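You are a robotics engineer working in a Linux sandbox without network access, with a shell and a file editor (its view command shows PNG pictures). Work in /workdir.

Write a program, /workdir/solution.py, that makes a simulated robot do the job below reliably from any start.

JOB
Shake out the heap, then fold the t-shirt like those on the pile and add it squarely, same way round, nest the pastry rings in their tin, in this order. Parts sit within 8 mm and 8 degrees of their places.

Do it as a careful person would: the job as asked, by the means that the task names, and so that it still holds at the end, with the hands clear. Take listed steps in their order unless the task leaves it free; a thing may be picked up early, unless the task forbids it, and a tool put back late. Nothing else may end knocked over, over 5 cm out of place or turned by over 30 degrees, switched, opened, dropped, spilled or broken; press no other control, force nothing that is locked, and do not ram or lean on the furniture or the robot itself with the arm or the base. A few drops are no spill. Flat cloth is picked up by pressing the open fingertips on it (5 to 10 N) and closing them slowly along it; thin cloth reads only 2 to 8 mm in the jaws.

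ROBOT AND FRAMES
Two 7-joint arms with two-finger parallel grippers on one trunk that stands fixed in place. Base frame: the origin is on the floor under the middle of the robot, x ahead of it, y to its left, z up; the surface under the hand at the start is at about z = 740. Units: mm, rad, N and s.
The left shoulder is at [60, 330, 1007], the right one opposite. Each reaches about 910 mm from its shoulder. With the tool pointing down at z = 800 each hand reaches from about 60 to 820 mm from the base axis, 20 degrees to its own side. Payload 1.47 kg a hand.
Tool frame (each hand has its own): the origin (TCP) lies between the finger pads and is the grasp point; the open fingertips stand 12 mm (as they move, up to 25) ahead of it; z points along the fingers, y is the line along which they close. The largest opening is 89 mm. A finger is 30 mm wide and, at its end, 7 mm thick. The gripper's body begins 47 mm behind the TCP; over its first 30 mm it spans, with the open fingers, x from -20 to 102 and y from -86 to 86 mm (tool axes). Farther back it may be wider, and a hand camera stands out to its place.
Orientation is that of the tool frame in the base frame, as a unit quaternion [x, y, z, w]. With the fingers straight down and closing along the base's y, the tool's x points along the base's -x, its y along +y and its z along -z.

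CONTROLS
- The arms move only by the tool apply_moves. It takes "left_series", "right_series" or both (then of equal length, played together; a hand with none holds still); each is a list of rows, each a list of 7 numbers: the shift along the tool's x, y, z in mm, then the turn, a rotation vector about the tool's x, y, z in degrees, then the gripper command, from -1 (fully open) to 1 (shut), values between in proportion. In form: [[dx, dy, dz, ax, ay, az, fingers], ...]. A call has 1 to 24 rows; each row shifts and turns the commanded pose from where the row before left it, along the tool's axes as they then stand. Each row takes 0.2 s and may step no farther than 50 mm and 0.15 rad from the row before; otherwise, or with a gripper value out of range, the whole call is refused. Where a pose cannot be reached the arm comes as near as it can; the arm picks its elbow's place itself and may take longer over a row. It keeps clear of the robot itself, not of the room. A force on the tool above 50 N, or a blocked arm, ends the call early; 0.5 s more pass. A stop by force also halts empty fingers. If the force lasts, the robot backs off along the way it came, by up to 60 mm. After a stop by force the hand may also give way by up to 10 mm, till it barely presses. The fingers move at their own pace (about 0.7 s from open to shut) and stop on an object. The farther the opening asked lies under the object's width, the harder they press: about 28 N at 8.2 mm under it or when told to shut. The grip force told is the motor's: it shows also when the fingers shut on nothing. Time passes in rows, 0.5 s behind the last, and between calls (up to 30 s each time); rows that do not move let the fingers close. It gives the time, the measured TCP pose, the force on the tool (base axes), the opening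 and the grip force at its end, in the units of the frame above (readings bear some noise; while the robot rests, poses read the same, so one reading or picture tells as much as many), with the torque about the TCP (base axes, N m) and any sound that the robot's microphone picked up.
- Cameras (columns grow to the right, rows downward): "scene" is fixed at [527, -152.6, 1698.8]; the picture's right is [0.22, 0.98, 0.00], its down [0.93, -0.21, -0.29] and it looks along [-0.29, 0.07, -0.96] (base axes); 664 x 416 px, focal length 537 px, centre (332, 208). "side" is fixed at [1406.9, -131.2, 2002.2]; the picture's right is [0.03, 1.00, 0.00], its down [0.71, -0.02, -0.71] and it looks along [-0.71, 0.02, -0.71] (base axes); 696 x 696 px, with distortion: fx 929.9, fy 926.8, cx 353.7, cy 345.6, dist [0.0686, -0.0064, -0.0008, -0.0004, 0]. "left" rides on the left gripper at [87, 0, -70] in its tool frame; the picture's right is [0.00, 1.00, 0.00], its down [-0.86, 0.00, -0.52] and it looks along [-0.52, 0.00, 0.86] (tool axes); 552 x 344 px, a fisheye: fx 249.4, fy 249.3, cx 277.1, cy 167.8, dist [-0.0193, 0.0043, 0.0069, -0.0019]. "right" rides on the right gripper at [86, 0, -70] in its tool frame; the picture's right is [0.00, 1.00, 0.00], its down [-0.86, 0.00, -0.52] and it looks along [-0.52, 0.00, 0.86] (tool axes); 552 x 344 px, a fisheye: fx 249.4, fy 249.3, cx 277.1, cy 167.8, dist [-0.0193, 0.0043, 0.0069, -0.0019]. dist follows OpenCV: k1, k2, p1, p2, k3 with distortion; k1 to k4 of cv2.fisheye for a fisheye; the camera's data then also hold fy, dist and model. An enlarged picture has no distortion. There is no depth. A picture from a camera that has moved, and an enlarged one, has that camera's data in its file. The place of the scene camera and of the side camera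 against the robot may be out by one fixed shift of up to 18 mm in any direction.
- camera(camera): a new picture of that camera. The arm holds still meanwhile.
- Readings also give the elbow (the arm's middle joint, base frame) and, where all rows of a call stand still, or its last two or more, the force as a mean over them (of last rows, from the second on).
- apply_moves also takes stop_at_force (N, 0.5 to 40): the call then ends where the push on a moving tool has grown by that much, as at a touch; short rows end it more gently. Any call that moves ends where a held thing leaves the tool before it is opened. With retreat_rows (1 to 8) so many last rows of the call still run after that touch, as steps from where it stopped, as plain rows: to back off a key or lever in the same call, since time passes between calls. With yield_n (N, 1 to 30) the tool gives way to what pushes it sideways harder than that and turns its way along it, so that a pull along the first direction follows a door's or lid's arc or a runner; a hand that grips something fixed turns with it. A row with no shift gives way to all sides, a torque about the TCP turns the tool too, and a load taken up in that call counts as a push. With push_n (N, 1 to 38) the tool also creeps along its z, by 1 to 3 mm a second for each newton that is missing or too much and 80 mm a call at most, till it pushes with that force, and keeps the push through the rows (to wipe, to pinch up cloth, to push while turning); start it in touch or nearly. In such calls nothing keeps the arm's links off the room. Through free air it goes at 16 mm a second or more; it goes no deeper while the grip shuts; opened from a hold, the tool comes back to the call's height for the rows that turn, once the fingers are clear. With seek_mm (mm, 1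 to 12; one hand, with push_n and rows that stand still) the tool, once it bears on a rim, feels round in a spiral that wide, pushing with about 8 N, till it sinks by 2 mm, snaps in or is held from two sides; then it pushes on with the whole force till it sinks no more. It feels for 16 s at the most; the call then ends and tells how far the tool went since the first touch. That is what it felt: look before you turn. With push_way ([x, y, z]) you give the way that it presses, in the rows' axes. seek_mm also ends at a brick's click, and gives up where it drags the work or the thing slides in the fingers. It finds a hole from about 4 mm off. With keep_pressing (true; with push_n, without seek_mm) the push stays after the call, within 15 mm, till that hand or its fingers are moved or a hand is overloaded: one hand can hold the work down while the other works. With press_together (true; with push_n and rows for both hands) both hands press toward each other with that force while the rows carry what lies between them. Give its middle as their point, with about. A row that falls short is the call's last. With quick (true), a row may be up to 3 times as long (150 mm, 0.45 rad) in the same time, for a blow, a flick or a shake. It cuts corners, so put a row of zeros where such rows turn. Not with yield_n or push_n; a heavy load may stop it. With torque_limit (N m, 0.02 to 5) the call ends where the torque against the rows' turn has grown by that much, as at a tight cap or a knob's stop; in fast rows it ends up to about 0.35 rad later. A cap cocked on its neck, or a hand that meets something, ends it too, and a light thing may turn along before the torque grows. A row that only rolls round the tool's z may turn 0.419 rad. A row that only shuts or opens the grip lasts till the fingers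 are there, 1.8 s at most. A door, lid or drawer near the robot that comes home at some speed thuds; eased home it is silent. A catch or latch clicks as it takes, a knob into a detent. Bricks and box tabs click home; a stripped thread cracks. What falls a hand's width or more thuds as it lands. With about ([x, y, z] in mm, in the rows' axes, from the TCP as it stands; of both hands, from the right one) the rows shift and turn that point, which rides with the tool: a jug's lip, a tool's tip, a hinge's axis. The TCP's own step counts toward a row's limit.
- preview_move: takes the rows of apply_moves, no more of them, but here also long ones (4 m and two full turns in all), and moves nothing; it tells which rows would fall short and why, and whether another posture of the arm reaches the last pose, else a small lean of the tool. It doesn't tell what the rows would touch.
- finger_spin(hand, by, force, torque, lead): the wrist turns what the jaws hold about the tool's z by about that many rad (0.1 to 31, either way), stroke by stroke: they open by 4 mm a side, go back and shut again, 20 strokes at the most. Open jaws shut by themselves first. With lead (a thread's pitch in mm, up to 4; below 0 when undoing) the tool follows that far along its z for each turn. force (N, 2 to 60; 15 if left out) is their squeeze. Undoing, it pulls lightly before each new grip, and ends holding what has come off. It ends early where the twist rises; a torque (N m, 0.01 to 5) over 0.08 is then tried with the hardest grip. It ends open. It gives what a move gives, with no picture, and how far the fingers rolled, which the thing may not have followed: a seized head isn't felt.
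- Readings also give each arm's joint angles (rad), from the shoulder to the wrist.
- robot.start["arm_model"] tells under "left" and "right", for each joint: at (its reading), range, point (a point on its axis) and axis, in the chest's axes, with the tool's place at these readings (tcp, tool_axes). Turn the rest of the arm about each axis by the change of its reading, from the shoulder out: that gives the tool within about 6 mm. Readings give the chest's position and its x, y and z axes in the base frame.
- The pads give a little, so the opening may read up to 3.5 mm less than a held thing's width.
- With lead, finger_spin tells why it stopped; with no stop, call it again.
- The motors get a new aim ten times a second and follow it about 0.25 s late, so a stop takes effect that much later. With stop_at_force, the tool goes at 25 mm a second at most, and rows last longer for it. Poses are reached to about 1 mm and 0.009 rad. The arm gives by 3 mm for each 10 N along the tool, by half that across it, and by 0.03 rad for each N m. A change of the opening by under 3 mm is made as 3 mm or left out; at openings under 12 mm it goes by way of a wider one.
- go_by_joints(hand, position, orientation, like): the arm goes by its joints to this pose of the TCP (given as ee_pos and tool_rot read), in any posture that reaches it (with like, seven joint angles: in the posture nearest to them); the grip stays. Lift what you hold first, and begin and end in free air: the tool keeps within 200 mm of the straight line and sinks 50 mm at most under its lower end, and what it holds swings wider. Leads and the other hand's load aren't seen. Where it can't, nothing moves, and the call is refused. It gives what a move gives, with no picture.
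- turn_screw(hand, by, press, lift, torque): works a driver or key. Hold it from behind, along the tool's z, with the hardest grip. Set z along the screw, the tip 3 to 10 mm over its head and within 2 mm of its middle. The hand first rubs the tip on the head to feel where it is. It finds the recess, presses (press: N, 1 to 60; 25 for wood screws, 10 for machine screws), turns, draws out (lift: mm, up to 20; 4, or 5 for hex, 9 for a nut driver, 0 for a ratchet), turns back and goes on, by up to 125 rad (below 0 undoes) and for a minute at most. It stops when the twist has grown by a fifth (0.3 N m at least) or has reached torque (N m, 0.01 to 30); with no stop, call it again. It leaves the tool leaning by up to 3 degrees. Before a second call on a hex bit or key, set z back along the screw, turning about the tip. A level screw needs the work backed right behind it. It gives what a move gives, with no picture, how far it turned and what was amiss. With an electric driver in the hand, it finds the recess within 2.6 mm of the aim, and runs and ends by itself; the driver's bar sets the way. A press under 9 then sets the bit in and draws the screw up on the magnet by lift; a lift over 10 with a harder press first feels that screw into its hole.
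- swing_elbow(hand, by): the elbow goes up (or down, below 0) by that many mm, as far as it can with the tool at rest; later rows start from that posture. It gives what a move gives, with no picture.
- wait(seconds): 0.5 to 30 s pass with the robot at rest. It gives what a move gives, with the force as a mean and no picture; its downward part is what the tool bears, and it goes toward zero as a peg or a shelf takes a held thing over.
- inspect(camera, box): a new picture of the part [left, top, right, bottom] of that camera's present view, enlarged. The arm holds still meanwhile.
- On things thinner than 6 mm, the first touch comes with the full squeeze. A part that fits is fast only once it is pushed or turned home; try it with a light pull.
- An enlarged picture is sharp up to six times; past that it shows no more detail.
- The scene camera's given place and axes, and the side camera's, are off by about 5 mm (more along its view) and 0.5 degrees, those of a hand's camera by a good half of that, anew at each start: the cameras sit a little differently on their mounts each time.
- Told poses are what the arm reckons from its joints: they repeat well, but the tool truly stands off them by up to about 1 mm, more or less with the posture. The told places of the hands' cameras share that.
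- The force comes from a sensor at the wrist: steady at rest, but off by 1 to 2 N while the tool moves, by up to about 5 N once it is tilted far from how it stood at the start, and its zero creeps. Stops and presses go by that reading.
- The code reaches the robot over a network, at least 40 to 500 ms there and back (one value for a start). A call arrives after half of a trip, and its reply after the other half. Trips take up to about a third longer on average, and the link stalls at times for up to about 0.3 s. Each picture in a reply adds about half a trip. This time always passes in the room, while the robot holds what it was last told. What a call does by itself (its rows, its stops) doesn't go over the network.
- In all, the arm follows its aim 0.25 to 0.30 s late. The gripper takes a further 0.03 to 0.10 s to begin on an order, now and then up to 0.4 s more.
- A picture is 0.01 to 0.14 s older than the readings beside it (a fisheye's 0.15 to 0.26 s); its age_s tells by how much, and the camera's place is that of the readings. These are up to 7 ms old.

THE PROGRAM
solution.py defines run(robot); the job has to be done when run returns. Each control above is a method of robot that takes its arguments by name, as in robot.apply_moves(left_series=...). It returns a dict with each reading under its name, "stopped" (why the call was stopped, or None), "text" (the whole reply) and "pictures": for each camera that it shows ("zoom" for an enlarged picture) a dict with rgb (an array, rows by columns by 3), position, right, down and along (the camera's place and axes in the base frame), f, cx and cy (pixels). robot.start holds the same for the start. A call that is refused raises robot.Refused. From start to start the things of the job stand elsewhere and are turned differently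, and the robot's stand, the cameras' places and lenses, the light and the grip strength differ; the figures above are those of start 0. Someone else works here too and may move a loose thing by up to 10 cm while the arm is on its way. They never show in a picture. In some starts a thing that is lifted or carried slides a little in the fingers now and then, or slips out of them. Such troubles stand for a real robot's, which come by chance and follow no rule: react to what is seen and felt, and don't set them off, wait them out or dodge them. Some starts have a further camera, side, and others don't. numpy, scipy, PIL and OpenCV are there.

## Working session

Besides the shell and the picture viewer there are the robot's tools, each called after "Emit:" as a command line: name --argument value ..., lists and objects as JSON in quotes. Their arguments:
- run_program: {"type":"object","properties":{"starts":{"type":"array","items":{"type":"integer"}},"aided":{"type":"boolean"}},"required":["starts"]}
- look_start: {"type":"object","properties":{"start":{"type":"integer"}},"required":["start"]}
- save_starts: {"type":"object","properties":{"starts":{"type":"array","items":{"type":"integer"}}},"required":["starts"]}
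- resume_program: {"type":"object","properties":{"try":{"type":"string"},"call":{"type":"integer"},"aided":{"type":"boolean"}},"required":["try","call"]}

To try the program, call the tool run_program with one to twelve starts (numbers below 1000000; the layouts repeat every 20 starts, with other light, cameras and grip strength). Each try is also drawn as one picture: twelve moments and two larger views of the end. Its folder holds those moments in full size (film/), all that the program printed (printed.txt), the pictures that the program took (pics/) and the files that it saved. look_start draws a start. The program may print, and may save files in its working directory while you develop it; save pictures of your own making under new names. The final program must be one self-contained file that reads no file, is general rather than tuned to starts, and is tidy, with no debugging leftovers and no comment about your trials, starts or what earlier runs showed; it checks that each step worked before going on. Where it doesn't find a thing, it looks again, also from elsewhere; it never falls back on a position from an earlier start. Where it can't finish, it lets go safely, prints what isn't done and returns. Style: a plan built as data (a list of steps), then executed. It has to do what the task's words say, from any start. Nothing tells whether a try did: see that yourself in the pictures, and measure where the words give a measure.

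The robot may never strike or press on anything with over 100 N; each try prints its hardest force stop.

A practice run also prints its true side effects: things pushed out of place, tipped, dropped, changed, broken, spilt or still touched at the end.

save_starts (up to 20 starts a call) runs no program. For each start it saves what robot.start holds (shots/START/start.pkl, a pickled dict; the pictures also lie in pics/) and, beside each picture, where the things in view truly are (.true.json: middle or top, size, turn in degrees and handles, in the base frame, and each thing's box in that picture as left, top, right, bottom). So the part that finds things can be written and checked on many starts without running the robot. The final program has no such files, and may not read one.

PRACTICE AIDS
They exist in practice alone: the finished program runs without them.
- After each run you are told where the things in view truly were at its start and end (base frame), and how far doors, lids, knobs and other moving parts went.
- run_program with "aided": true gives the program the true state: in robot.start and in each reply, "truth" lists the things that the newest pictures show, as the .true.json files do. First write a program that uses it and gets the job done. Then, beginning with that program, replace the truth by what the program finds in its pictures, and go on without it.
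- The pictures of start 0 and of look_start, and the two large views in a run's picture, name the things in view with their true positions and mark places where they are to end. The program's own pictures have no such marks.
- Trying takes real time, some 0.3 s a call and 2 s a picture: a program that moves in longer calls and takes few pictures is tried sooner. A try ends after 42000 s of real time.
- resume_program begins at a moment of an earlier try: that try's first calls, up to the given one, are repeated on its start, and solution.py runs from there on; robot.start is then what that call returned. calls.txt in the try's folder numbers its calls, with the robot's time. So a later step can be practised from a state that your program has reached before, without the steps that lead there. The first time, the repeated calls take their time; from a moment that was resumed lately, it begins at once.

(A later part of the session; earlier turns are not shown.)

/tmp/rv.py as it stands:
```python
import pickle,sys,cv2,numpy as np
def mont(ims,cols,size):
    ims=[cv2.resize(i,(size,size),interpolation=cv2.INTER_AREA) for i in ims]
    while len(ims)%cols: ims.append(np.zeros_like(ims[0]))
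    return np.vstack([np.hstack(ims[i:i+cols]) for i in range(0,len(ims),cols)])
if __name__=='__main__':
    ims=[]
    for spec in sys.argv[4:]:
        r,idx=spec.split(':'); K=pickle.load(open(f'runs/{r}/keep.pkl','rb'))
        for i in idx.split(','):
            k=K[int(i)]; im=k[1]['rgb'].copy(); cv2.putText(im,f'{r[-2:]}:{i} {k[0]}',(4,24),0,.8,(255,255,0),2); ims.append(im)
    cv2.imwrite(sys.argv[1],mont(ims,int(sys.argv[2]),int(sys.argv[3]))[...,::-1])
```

View /tmp/a.png

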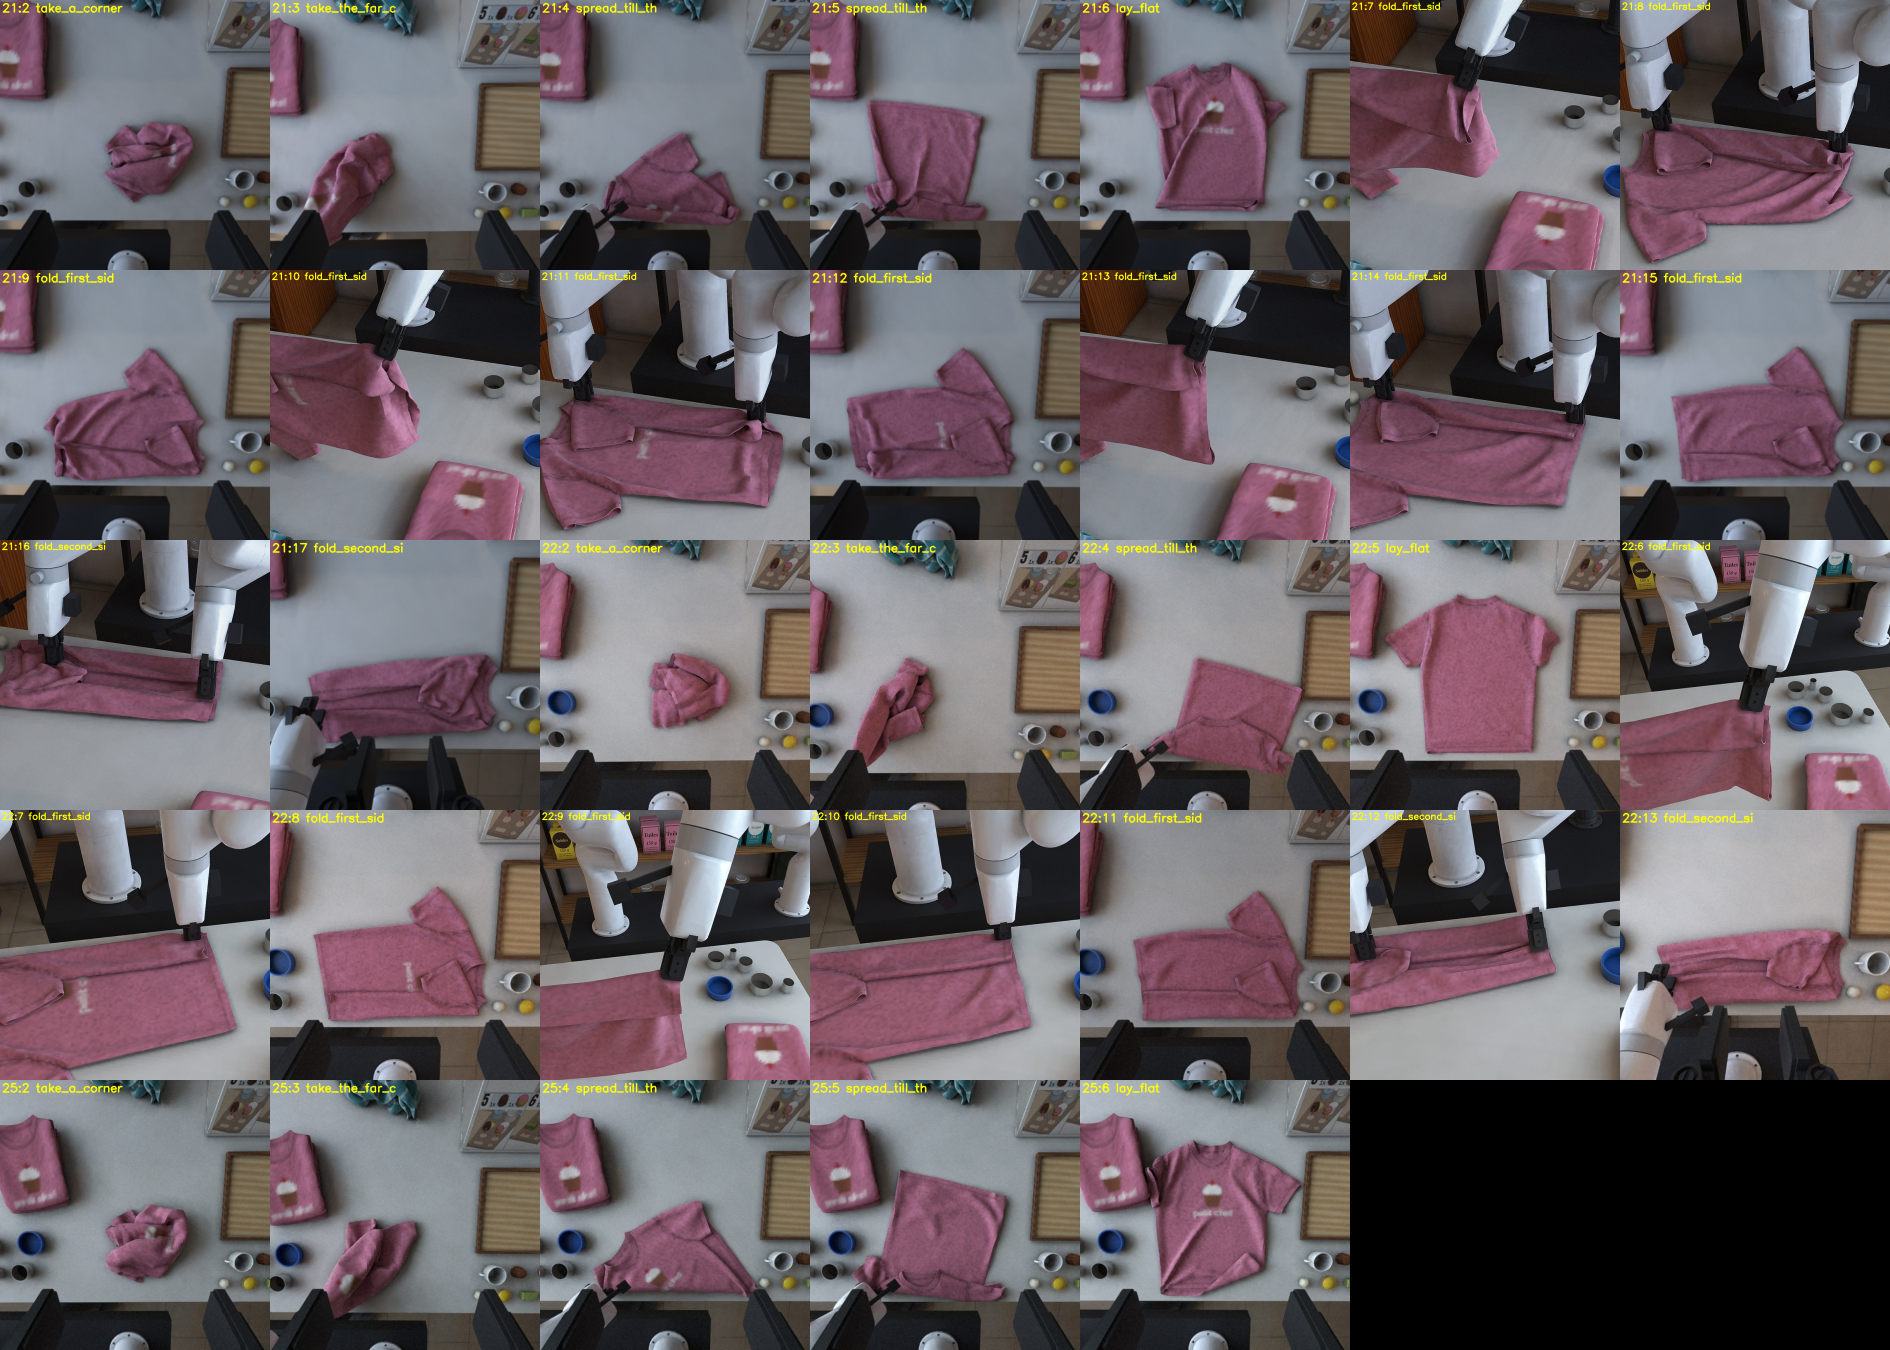

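View /tmp/b.png

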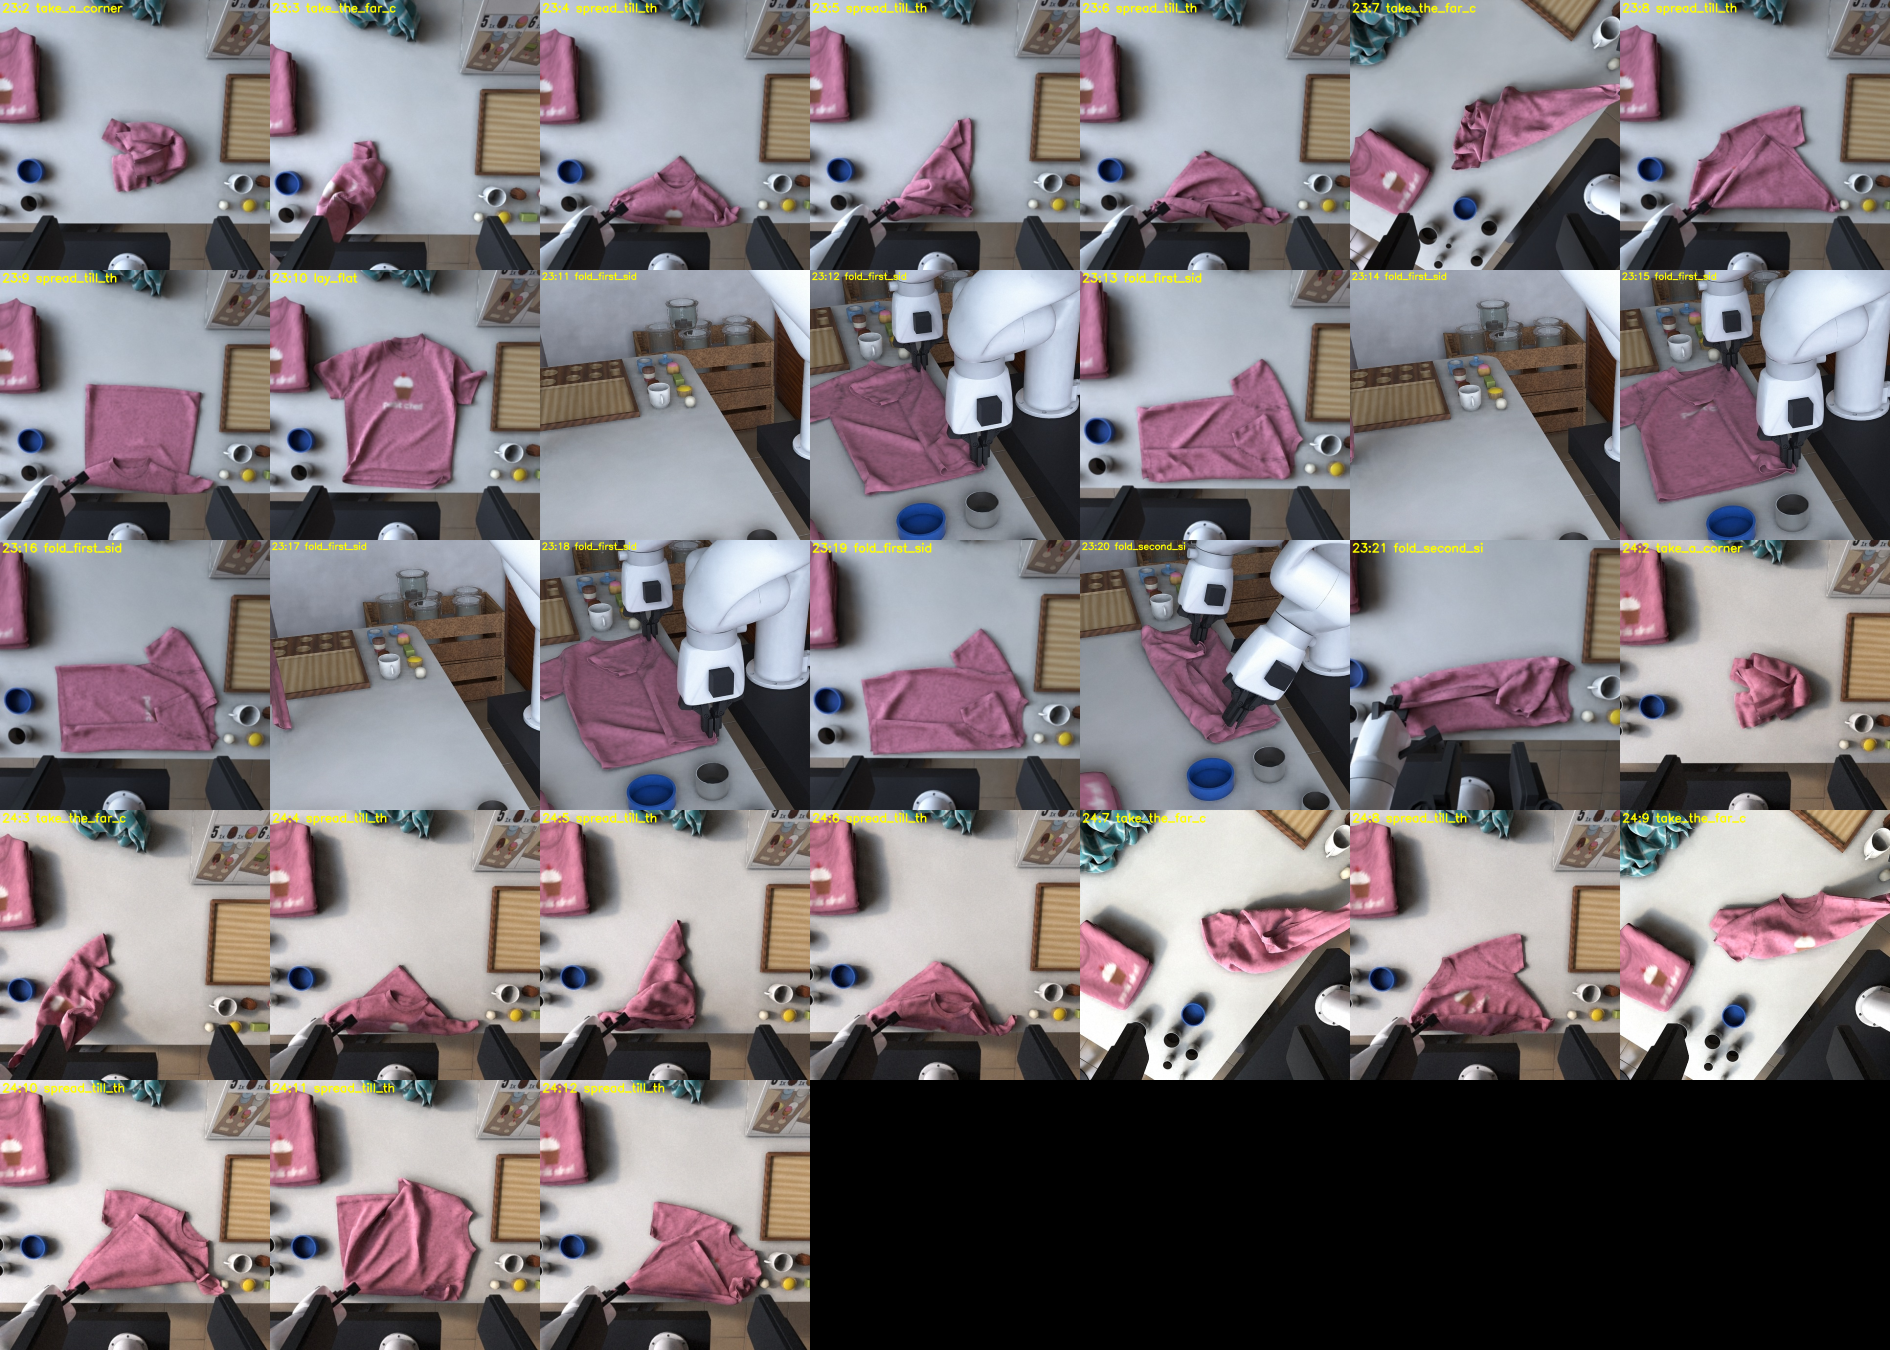

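View /tmp/c.png

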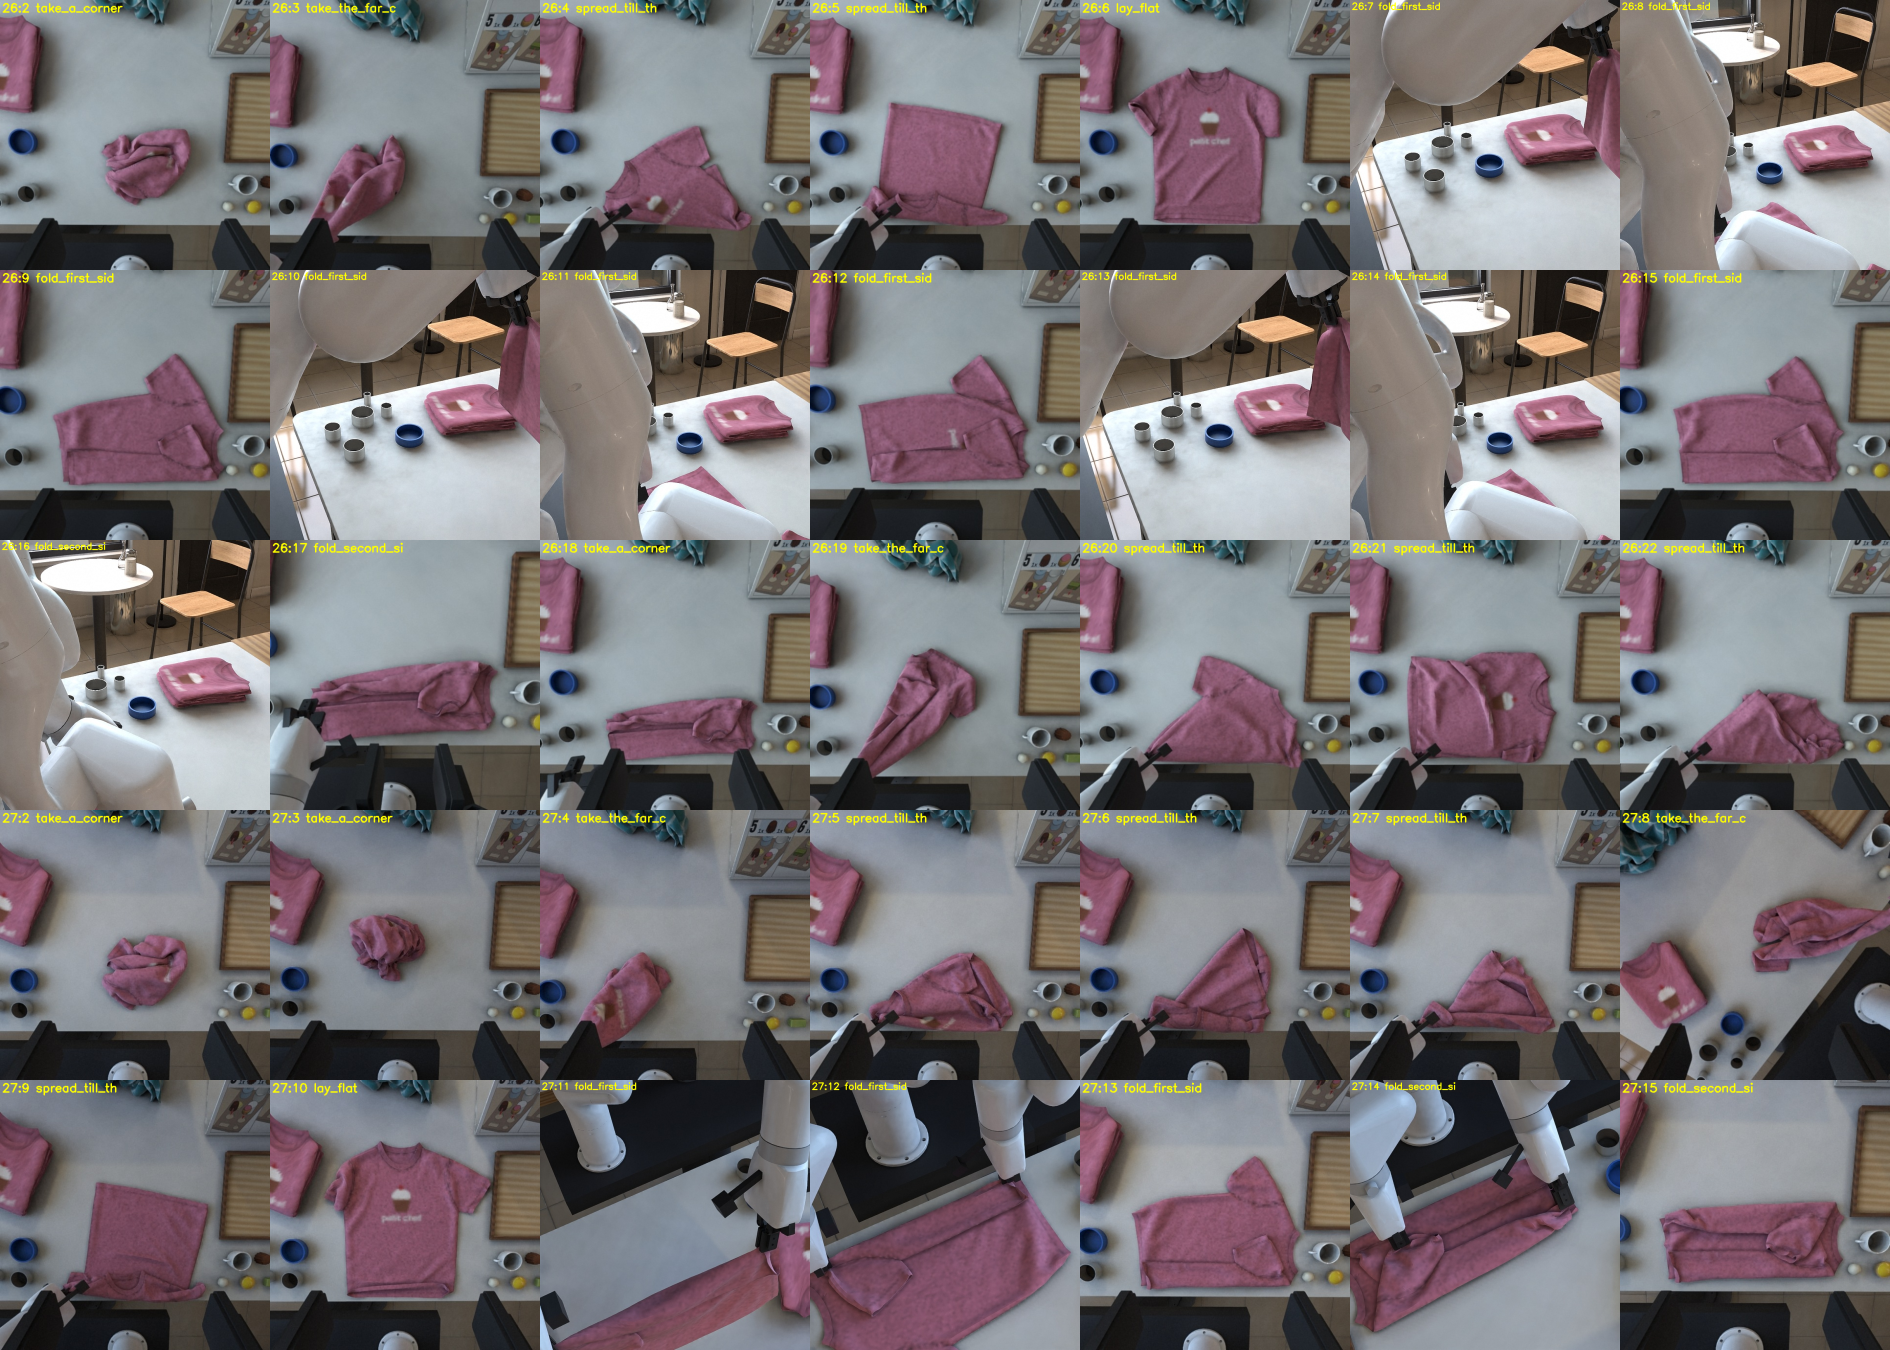

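```bash
cd /workdir; python3 rv.py /tmp/a.png 5 380 012_start27:14-28; grep -A200 "STEP fold_in_half" runs/012_start27/log.txt | cut -c1-260 | head -70
```

```text
STEP fold_in_half call 77 t 205.4
#78 apply_moves 12s t=207.4 {'quick': True} 
     right 5 [334.6, -153.3, 780.8] F [0.1, 0.0, -0.4] open 40.5 q [-0.2, -0.1, 0.8, 2.7, -0.1, 0.5, 0.7]
#79 apply_moves 105s t=211.3 {'push_n': 8} 
     right 16 [338.5, -157.2, 767.6] F [0.3, -2.2, 8.9] open 7.6 q [-0.2, 0.0, 0.8, 2.7, -0.2, 0.5, 0.8]
#80 apply_moves 98s t=214.9 {} 
     right 13 [351.3, -515.3, 782.2] F [0.4, 0.2, 0.7] open 3.2 q [-0.4, 0.2, -0.3, 2.4, 0.5, 0.9, -1.1]
#81 camera 7s t=214.9 {'camera': 'right'} 
     truth {"centre": [348, -433, 755], "corners": [[265, -558, 746], [443, -550, 746], [430, -342, 769], [261, -347, 756]], "top_z": 805, "own_corners": [[344, -510, 770], [356, -421, 763], [315, -472, 755], [390, -485, 748]], "lies_open": 0.29, "neck": [355,
   KEEP 16 fold_in_half
#82 inspect 9s t=214.9 {'camera': 'side', 'box': [50, 213, 463, 625]} 
     truth {"centre": [348, -433, 755], "corners": [[265, -558, 746], [443, -550, 746], [430, -342, 769], [261, -347, 756]], "top_z": 805, "own_corners": [[344, -510, 770], [356, -421, 763], [315, -471, 755], [390, -485, 748]], "lies_open": 0.29, "neck": [355,
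   KEEP 17 fold_in_half
#83 apply_moves 77s t=218.4 {'quick': True} 
     right 9 [327.7, -461.4, 1073.2] F [-0.2, -0.2, -0.1] open 88.3 q [-0.4, -0.9, -0.1, 2.6, 0.1, 1.2, -0.5]
#84 inspect 3s t=218.4 {'camera': 'right', 'box': [147, 3, 407, 263]} 
     truth {"centre": [348, -432, 754], "corners": [[265, -558, 746], [443, -550, 746], [430, -340, 766], [261, -345, 754]], "top_z": 802, "own_corners": [[337, -524, 757], [356, -417, 762], [313, -468, 756], [390, -485, 749]], "lies_open": 0.29, "neck": [355,
   KEEP 18 fold_in_half
  folded Frame(origin=array([ 345.01827337, -149.32080445]), heading=np.float64(-88.77160939525767)) pile Frame(origin=array([602.37609863, -17.70788574]), heading=-23.355560302734432) span 371.5
STEP add_to_pile call 84 t 218.4
#85 apply_moves 7s t=220.8 {'quick': True} 
     left 3 [556.9, 11.2, 1061.8] F [-0.1, 0.1, -0.5] open 88.3 q [1.1, 0.1, -0.6, 1.8, 0.1, 0.9, -0.1]
     right 3 [330.4, -540.2, 1119.8] F [-0.1, 0.1, 0.1] open 88.3 q [-0.4, -0.4, -0.2, 2.0, -0.1, 1.6, -0.6]
#86 go_by_joints 7s t=223.1 {'hand': 'left'} 
     left 0 [557.2, 11.2, 1062.9] F [0.0, -0.2, -0.6] open 88.3 q [0.6, 0.1, -0.0, 1.8, 0.0, 0.9, -0.0]
#87 inspect 2s t=223.1 {'camera': 'left', 'box': [147, 3, 407, 263]} 
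     truth {"centre": [348, -432, 754], "corners": [[265, -558, 746], [443, -550, 746], [430, -340, 766], [261, -345, 754]], "top_z": 802, "own_corners": [[337, -524, 757], [356, -417, 762], [313, -468, 756], [390, -485, 749]], "lies_open": 0.29, "neck": [355,
   KEEP 19 add_to_pile
#88 apply_moves 15s t=225.5 {'quick': True} 
     left 7 [347.0, -312.1, 786.9] F [0.2, 0.1, -0.6] open 64.5 q [1.0, 0.8, 0.2, 1.6, 0.2, 0.4, 1.0]
#89 apply_moves 94s t=228.8 {} 
     left 11 [347.9, -311.2, 771.2] F [0.0, -0.8, 2.2] open 4.3 q [1.0, 0.8, 0.2, 1.6, 0.2, 0.4, 0.9]
#90 camera 7s t=228.8 {'camera': 'left'} 
     truth {"centre": [348, -421, 752], "corners": [[267, -555, 747], [444, -546, 747], [429, -326, 761], [260, -337, 750]], "top_z": 796, "own_corners": [[337, -510, 763], [361, -396, 763], [312, -463, 759], [392, -480, 748]], "lies_open": 0.31, "neck": [356,
   KEEP 20 add_to_pile
#91 inspect 9s t=228.8 {'camera': 'side', 'box': [1, 263, 422, 684]} 
     truth {"centre": [348, -421, 752], "corners": [[267, -555, 747], [444, -546, 747], [429, -326, 761], [260, -337, 750]], "top_z": 796, "own_corners": [[337, -510, 763], [361, -396, 763], [312, -463, 759], [392, -480, 748]], "lies_open": 0.31, "neck": [356,
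   KEEP 21 add_to_pile
#92 apply_moves 94s t=232.7 {} 
     left 10 [347.4, -340.5, 1069.1] F [0.2, 0.1, -1.3] open 4.3 q [1.1, 0.7, 0.1, 0.9, 0.0, 1.2, 1.2]
#93 camera 5s t=232.7 {'camera': 'left'} 
     truth {"centre": [353, -343, 899], "corners": [[417, -385, 958], [424, -294, 806], [290, -272, 784], [321, -423, 870]], "top_z": 1067, "own_corners": [[353, -411, 847], [368, -382, 940], [424, -347, 800], [278, -341, 777]], "lies_open": 0.14, "neck": [384
   KEEP 22 add_to_pile
#94 inspect 6s t=232.7 {'camera': 'side', 'box': [1, 225, 447, 671]} 
     truth {"centre": [353, -346, 899], "corners": [[389, -412, 847], [417, -291, 816], [292, -281, 782], [317, -419, 875]], "top_z": 1067, "own_corners": [[355, -415, 848], [369, -384, 940], [424, -353, 801], [280, -350, 776]], "lies_open": 0.14, "neck": [385
   KEEP 23 add_to_pile
#95 apply_moves 134s t=238.2 {} 
     left 18 [717.0, -67.1, 1075.7] F [-0.4, -0.2, -1.1] open 4.3 q [0.4, 0.8, 0.3, 0.8, -0.3, 1.1, -1.3]
#96 camera 5s t=238.2 {'camera': 'left'} 
     truth {"centre": [731, -72, 905], "corners": [[684, -137, 965], [795, -130, 820], [742, 39, 803], [656, -27, 862]], "top_z": 1073, "own_corners": [[670, -57, 853], [693, -85, 945], [708, -146, 814], [738, 32, 793]], "lies_open": 0.15, "neck": [729, -106, 
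   KEEP 24 add_to_pile
#97 inspect 6s t=238.2 {'camera': 'side', 'box': [33, 212, 516, 695]} 
     truth {"centre": [733, -73, 905], "corners": [[685, -138, 965], [799, -132, 821], [745, 37, 803], [658, -29, 861]], "top_z": 1073, "own_corners": [[673, -59, 852], [694, -85, 944], [712, -148, 814], [741, 30, 792]], "lies_open": 0.15, "neck": [734, -108, 
   KEEP 25 add_to_pile
#98 apply_moves 111s t=242.4 {} 
     left 15 [490.0, 29.9, 810.0] F [0.2, 0.4, -0.3] open 4.3 q [1.7, 0.9, -1.2, 2.5, -0.7, -0.7, -0.3]
#99 camera 12s t=242.4 {'camera': 'left'} 
     truth {"centre": [640, -32, 795], "corners": [[537, -81, 786], [735, -113, 767], [752, 71, 753], [499, 37, 806]], "top_z": 831, "own_corners": [[644, -53, 789], [592, -34, 788], [682, -132, 753], [744, 60, 750]], "lies_open": 0.31, "neck": [712, -105, 747
   KEEP 26 add_to_pile
#100 inspect 8s t=242.4 {'camera': 'side', 'box': [58, 239, 491, 672]} 
     truth {"centre": [640, -32, 795], "corners": [[537, -81, 786], [735, -113, 767], [752, 71, 753], [499, 37, 806]], "top_z": 831, "own_corners": [[644, -53, 789], [592, -34, 788], [682, -132, 753], [744, 60, 750]], "lies_open": 0.31, "neck": [712, -105, 747
   KEEP 27 add_to_pile
#101 apply_moves 46s t=245.5 {} 
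     left 9 [442.2, 51.8, 912.4] F [-0.2, 0.2, -0.7] open 34.0 q [2.4, 0.4, -1.9, 2.7, -1.0, -0.3, -0.3]
#102 apply_moves 8s t=247.8 {'quick': True} 
     left 4 [558.7, 9.0, 1063.6] F [-0.1, 0.0, -0.4] open 88.8 q [2.6, -0.2, -2.0, 1.8, -0.3, 0.9, 0.2]
#103 go_by_joints 10s t=251.0 {'hand': 'left'} 
     left 0 [558.6, 10.1, 1062.8] F [-0.2, 0.1, -0.6] open 88.8 q [0.6, 0.1, -0.1, 1.8, 0.0, 0.9, -0.0]
#104 inspect 2s t=251.0 {'camera': 'left', 'box': [147, 3, 407, 263]} 
     truth {"centre": [642, -32, 794], "corners": [[537, -81, 786], [733, -113, 761], [754, 71, 749], [493, 24, 800]], "top_z": 832, "own_corners": [[646, -53, 789], [594, -34, 789], [681, -129, 753], [746, 60, 748]], "lies_open": 0.31, "neck": [707, -103, 746
```

View /tmp/a.png

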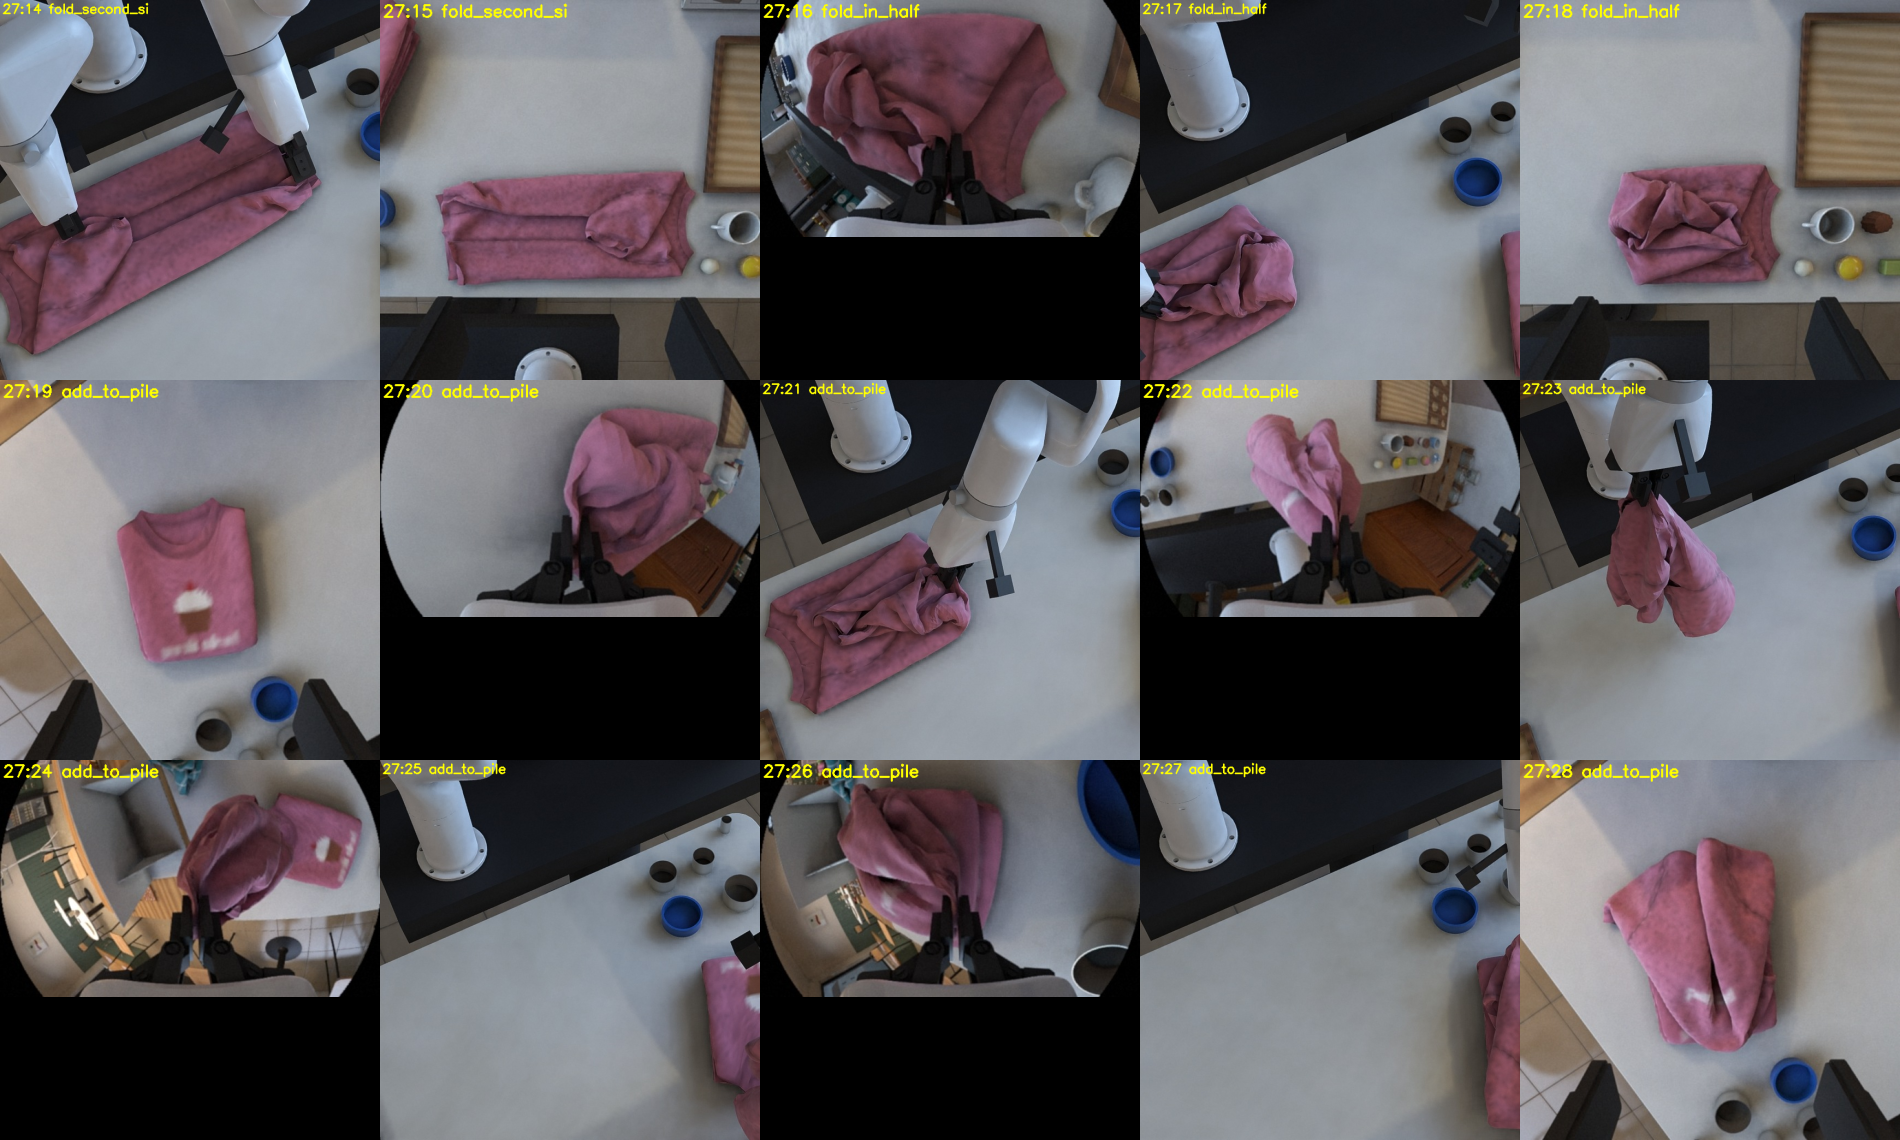

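```bash
cd /workdir; for s in 14 15 16 17 18 19 20; do echo -n "== $s"; grep -E "STEP|KEEP|FIT" runs/011_start$s/log.txt | awk '/STEP/{printf " | %s: ",$2} /KEEP/{printf "%s ",$2}' ; echo; done; ls runs/007_start5 runs/008_start* | head -40; ls viz | head -50
```

```text
== 14 | survey: 0  | shake_heap: 1  | take_a_corner: 2  | take_the_far_corner: 3  | spread_till_the_hem_shows: 4  | take_a_corner:  | take_the_far_corner: 5  | spread_till_the_hem_shows: 6 7 8 9  | take_a_corner:  | take_the_far_corner: 10  | spread_till_the_hem_shows: 11 12 13 14 
== 15 | survey: 0  | shake_heap: 1  | take_a_corner: 2  | take_the_far_corner: 3  | spread_till_the_hem_shows: 4 5 6  | lay_flat: 7  | turn_face_up:  | fold_left: 8 9 10 11 12  | fold_right: 13 14 15 16 17  | fold_onto_pile: 18 19 20 21 22 23 24 25 26 27 
== 16 | survey: 0  | shake_heap: 1  | take_a_corner: 2  | take_the_far_corner: 3  | spread_till_the_hem_shows: 4  | lay_flat: 5  | lay_flat: 6  | lay_flat: 7  | lay_flat: 8 
== 17 | survey: 0  | shake_heap: 1  | take_a_corner: 2  | take_the_far_corner: 3  | spread_till_the_hem_shows: 4 5  | lay_flat: 6  | turn_face_up: 7  | lay_flat: 8  | lay_flat: 9  | lay_flat: 10 
== 18 | survey: 0  | shake_heap: 1  | take_a_corner: 2  | take_the_far_corner: 3  | spread_till_the_hem_shows: 4 5  | lay_flat: 6  | turn_face_up:  | fold_left: 7 8 9 10 11  | fold_right: 
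== 19 | survey: 0  | shake_heap: 1  | take_a_corner: 2  | take_the_far_corner: 3  | spread_till_the_hem_shows: 4 5  | lay_flat: 6  | turn_face_up:  | fold_left: 7 8 9 10 11  | fold_right: 
== 20 | survey: 0  | shake_heap: 1  | take_a_corner: 2  | take_the_far_corner: 3  | spread_till_the_hem_shows: 4 5 6  | lay_flat:  | take_a_corner:  | take_the_far_corner: 7  | spread_till_the_hem_shows: 8 9 10 11  | take_a_corner:  | take_the_far_corner: 12  | spread_till_the_hem_shows: 13 14 
runs/007_start5:
calls.txt
film.png
log.txt
printed.txt
solution.py

runs/008_start10:
calls.txt
film.png
log.txt
printed.txt
solution.py

runs/008_start11:
calls.txt
film.png
log.txt
printed.txt
solution.py

runs/008_start12:
calls.txt
film.png
log.txt
printed.txt
solution.py

runs/008_start13:
calls.txt
film.png
log.txt
printed.txt
solution.py

runs/008_start7:
calls.txt
film.png
log.txt
printed.txt
a.png
b.png
scene.png
side_a.png
side_b.png
side_c.png
```

```bash
cd /workdir; python3 rv.py /tmp/a.png 6 315 011_start15:16-27; python3 - <<'E'
import cv2
a=cv2.imread('/tmp/a.png'); f=cv2.imread('runs/007_start5/film.png'); print(f.shape,a.shape)
h=f.shape[0]; f=f[int(h*.45):]; s=a.shape[1]/f.shape[1]; f=cv2.resize(f,None,fx=s,fy=s)[:,:a.shape[1]]
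import numpy as np
cv2.imwrite('/tmp/a.png',np.vstack([a[:,:f.shape[1]],f]))
E
```

```text
(1000, 1280, 3) (630, 1890, 3)
```

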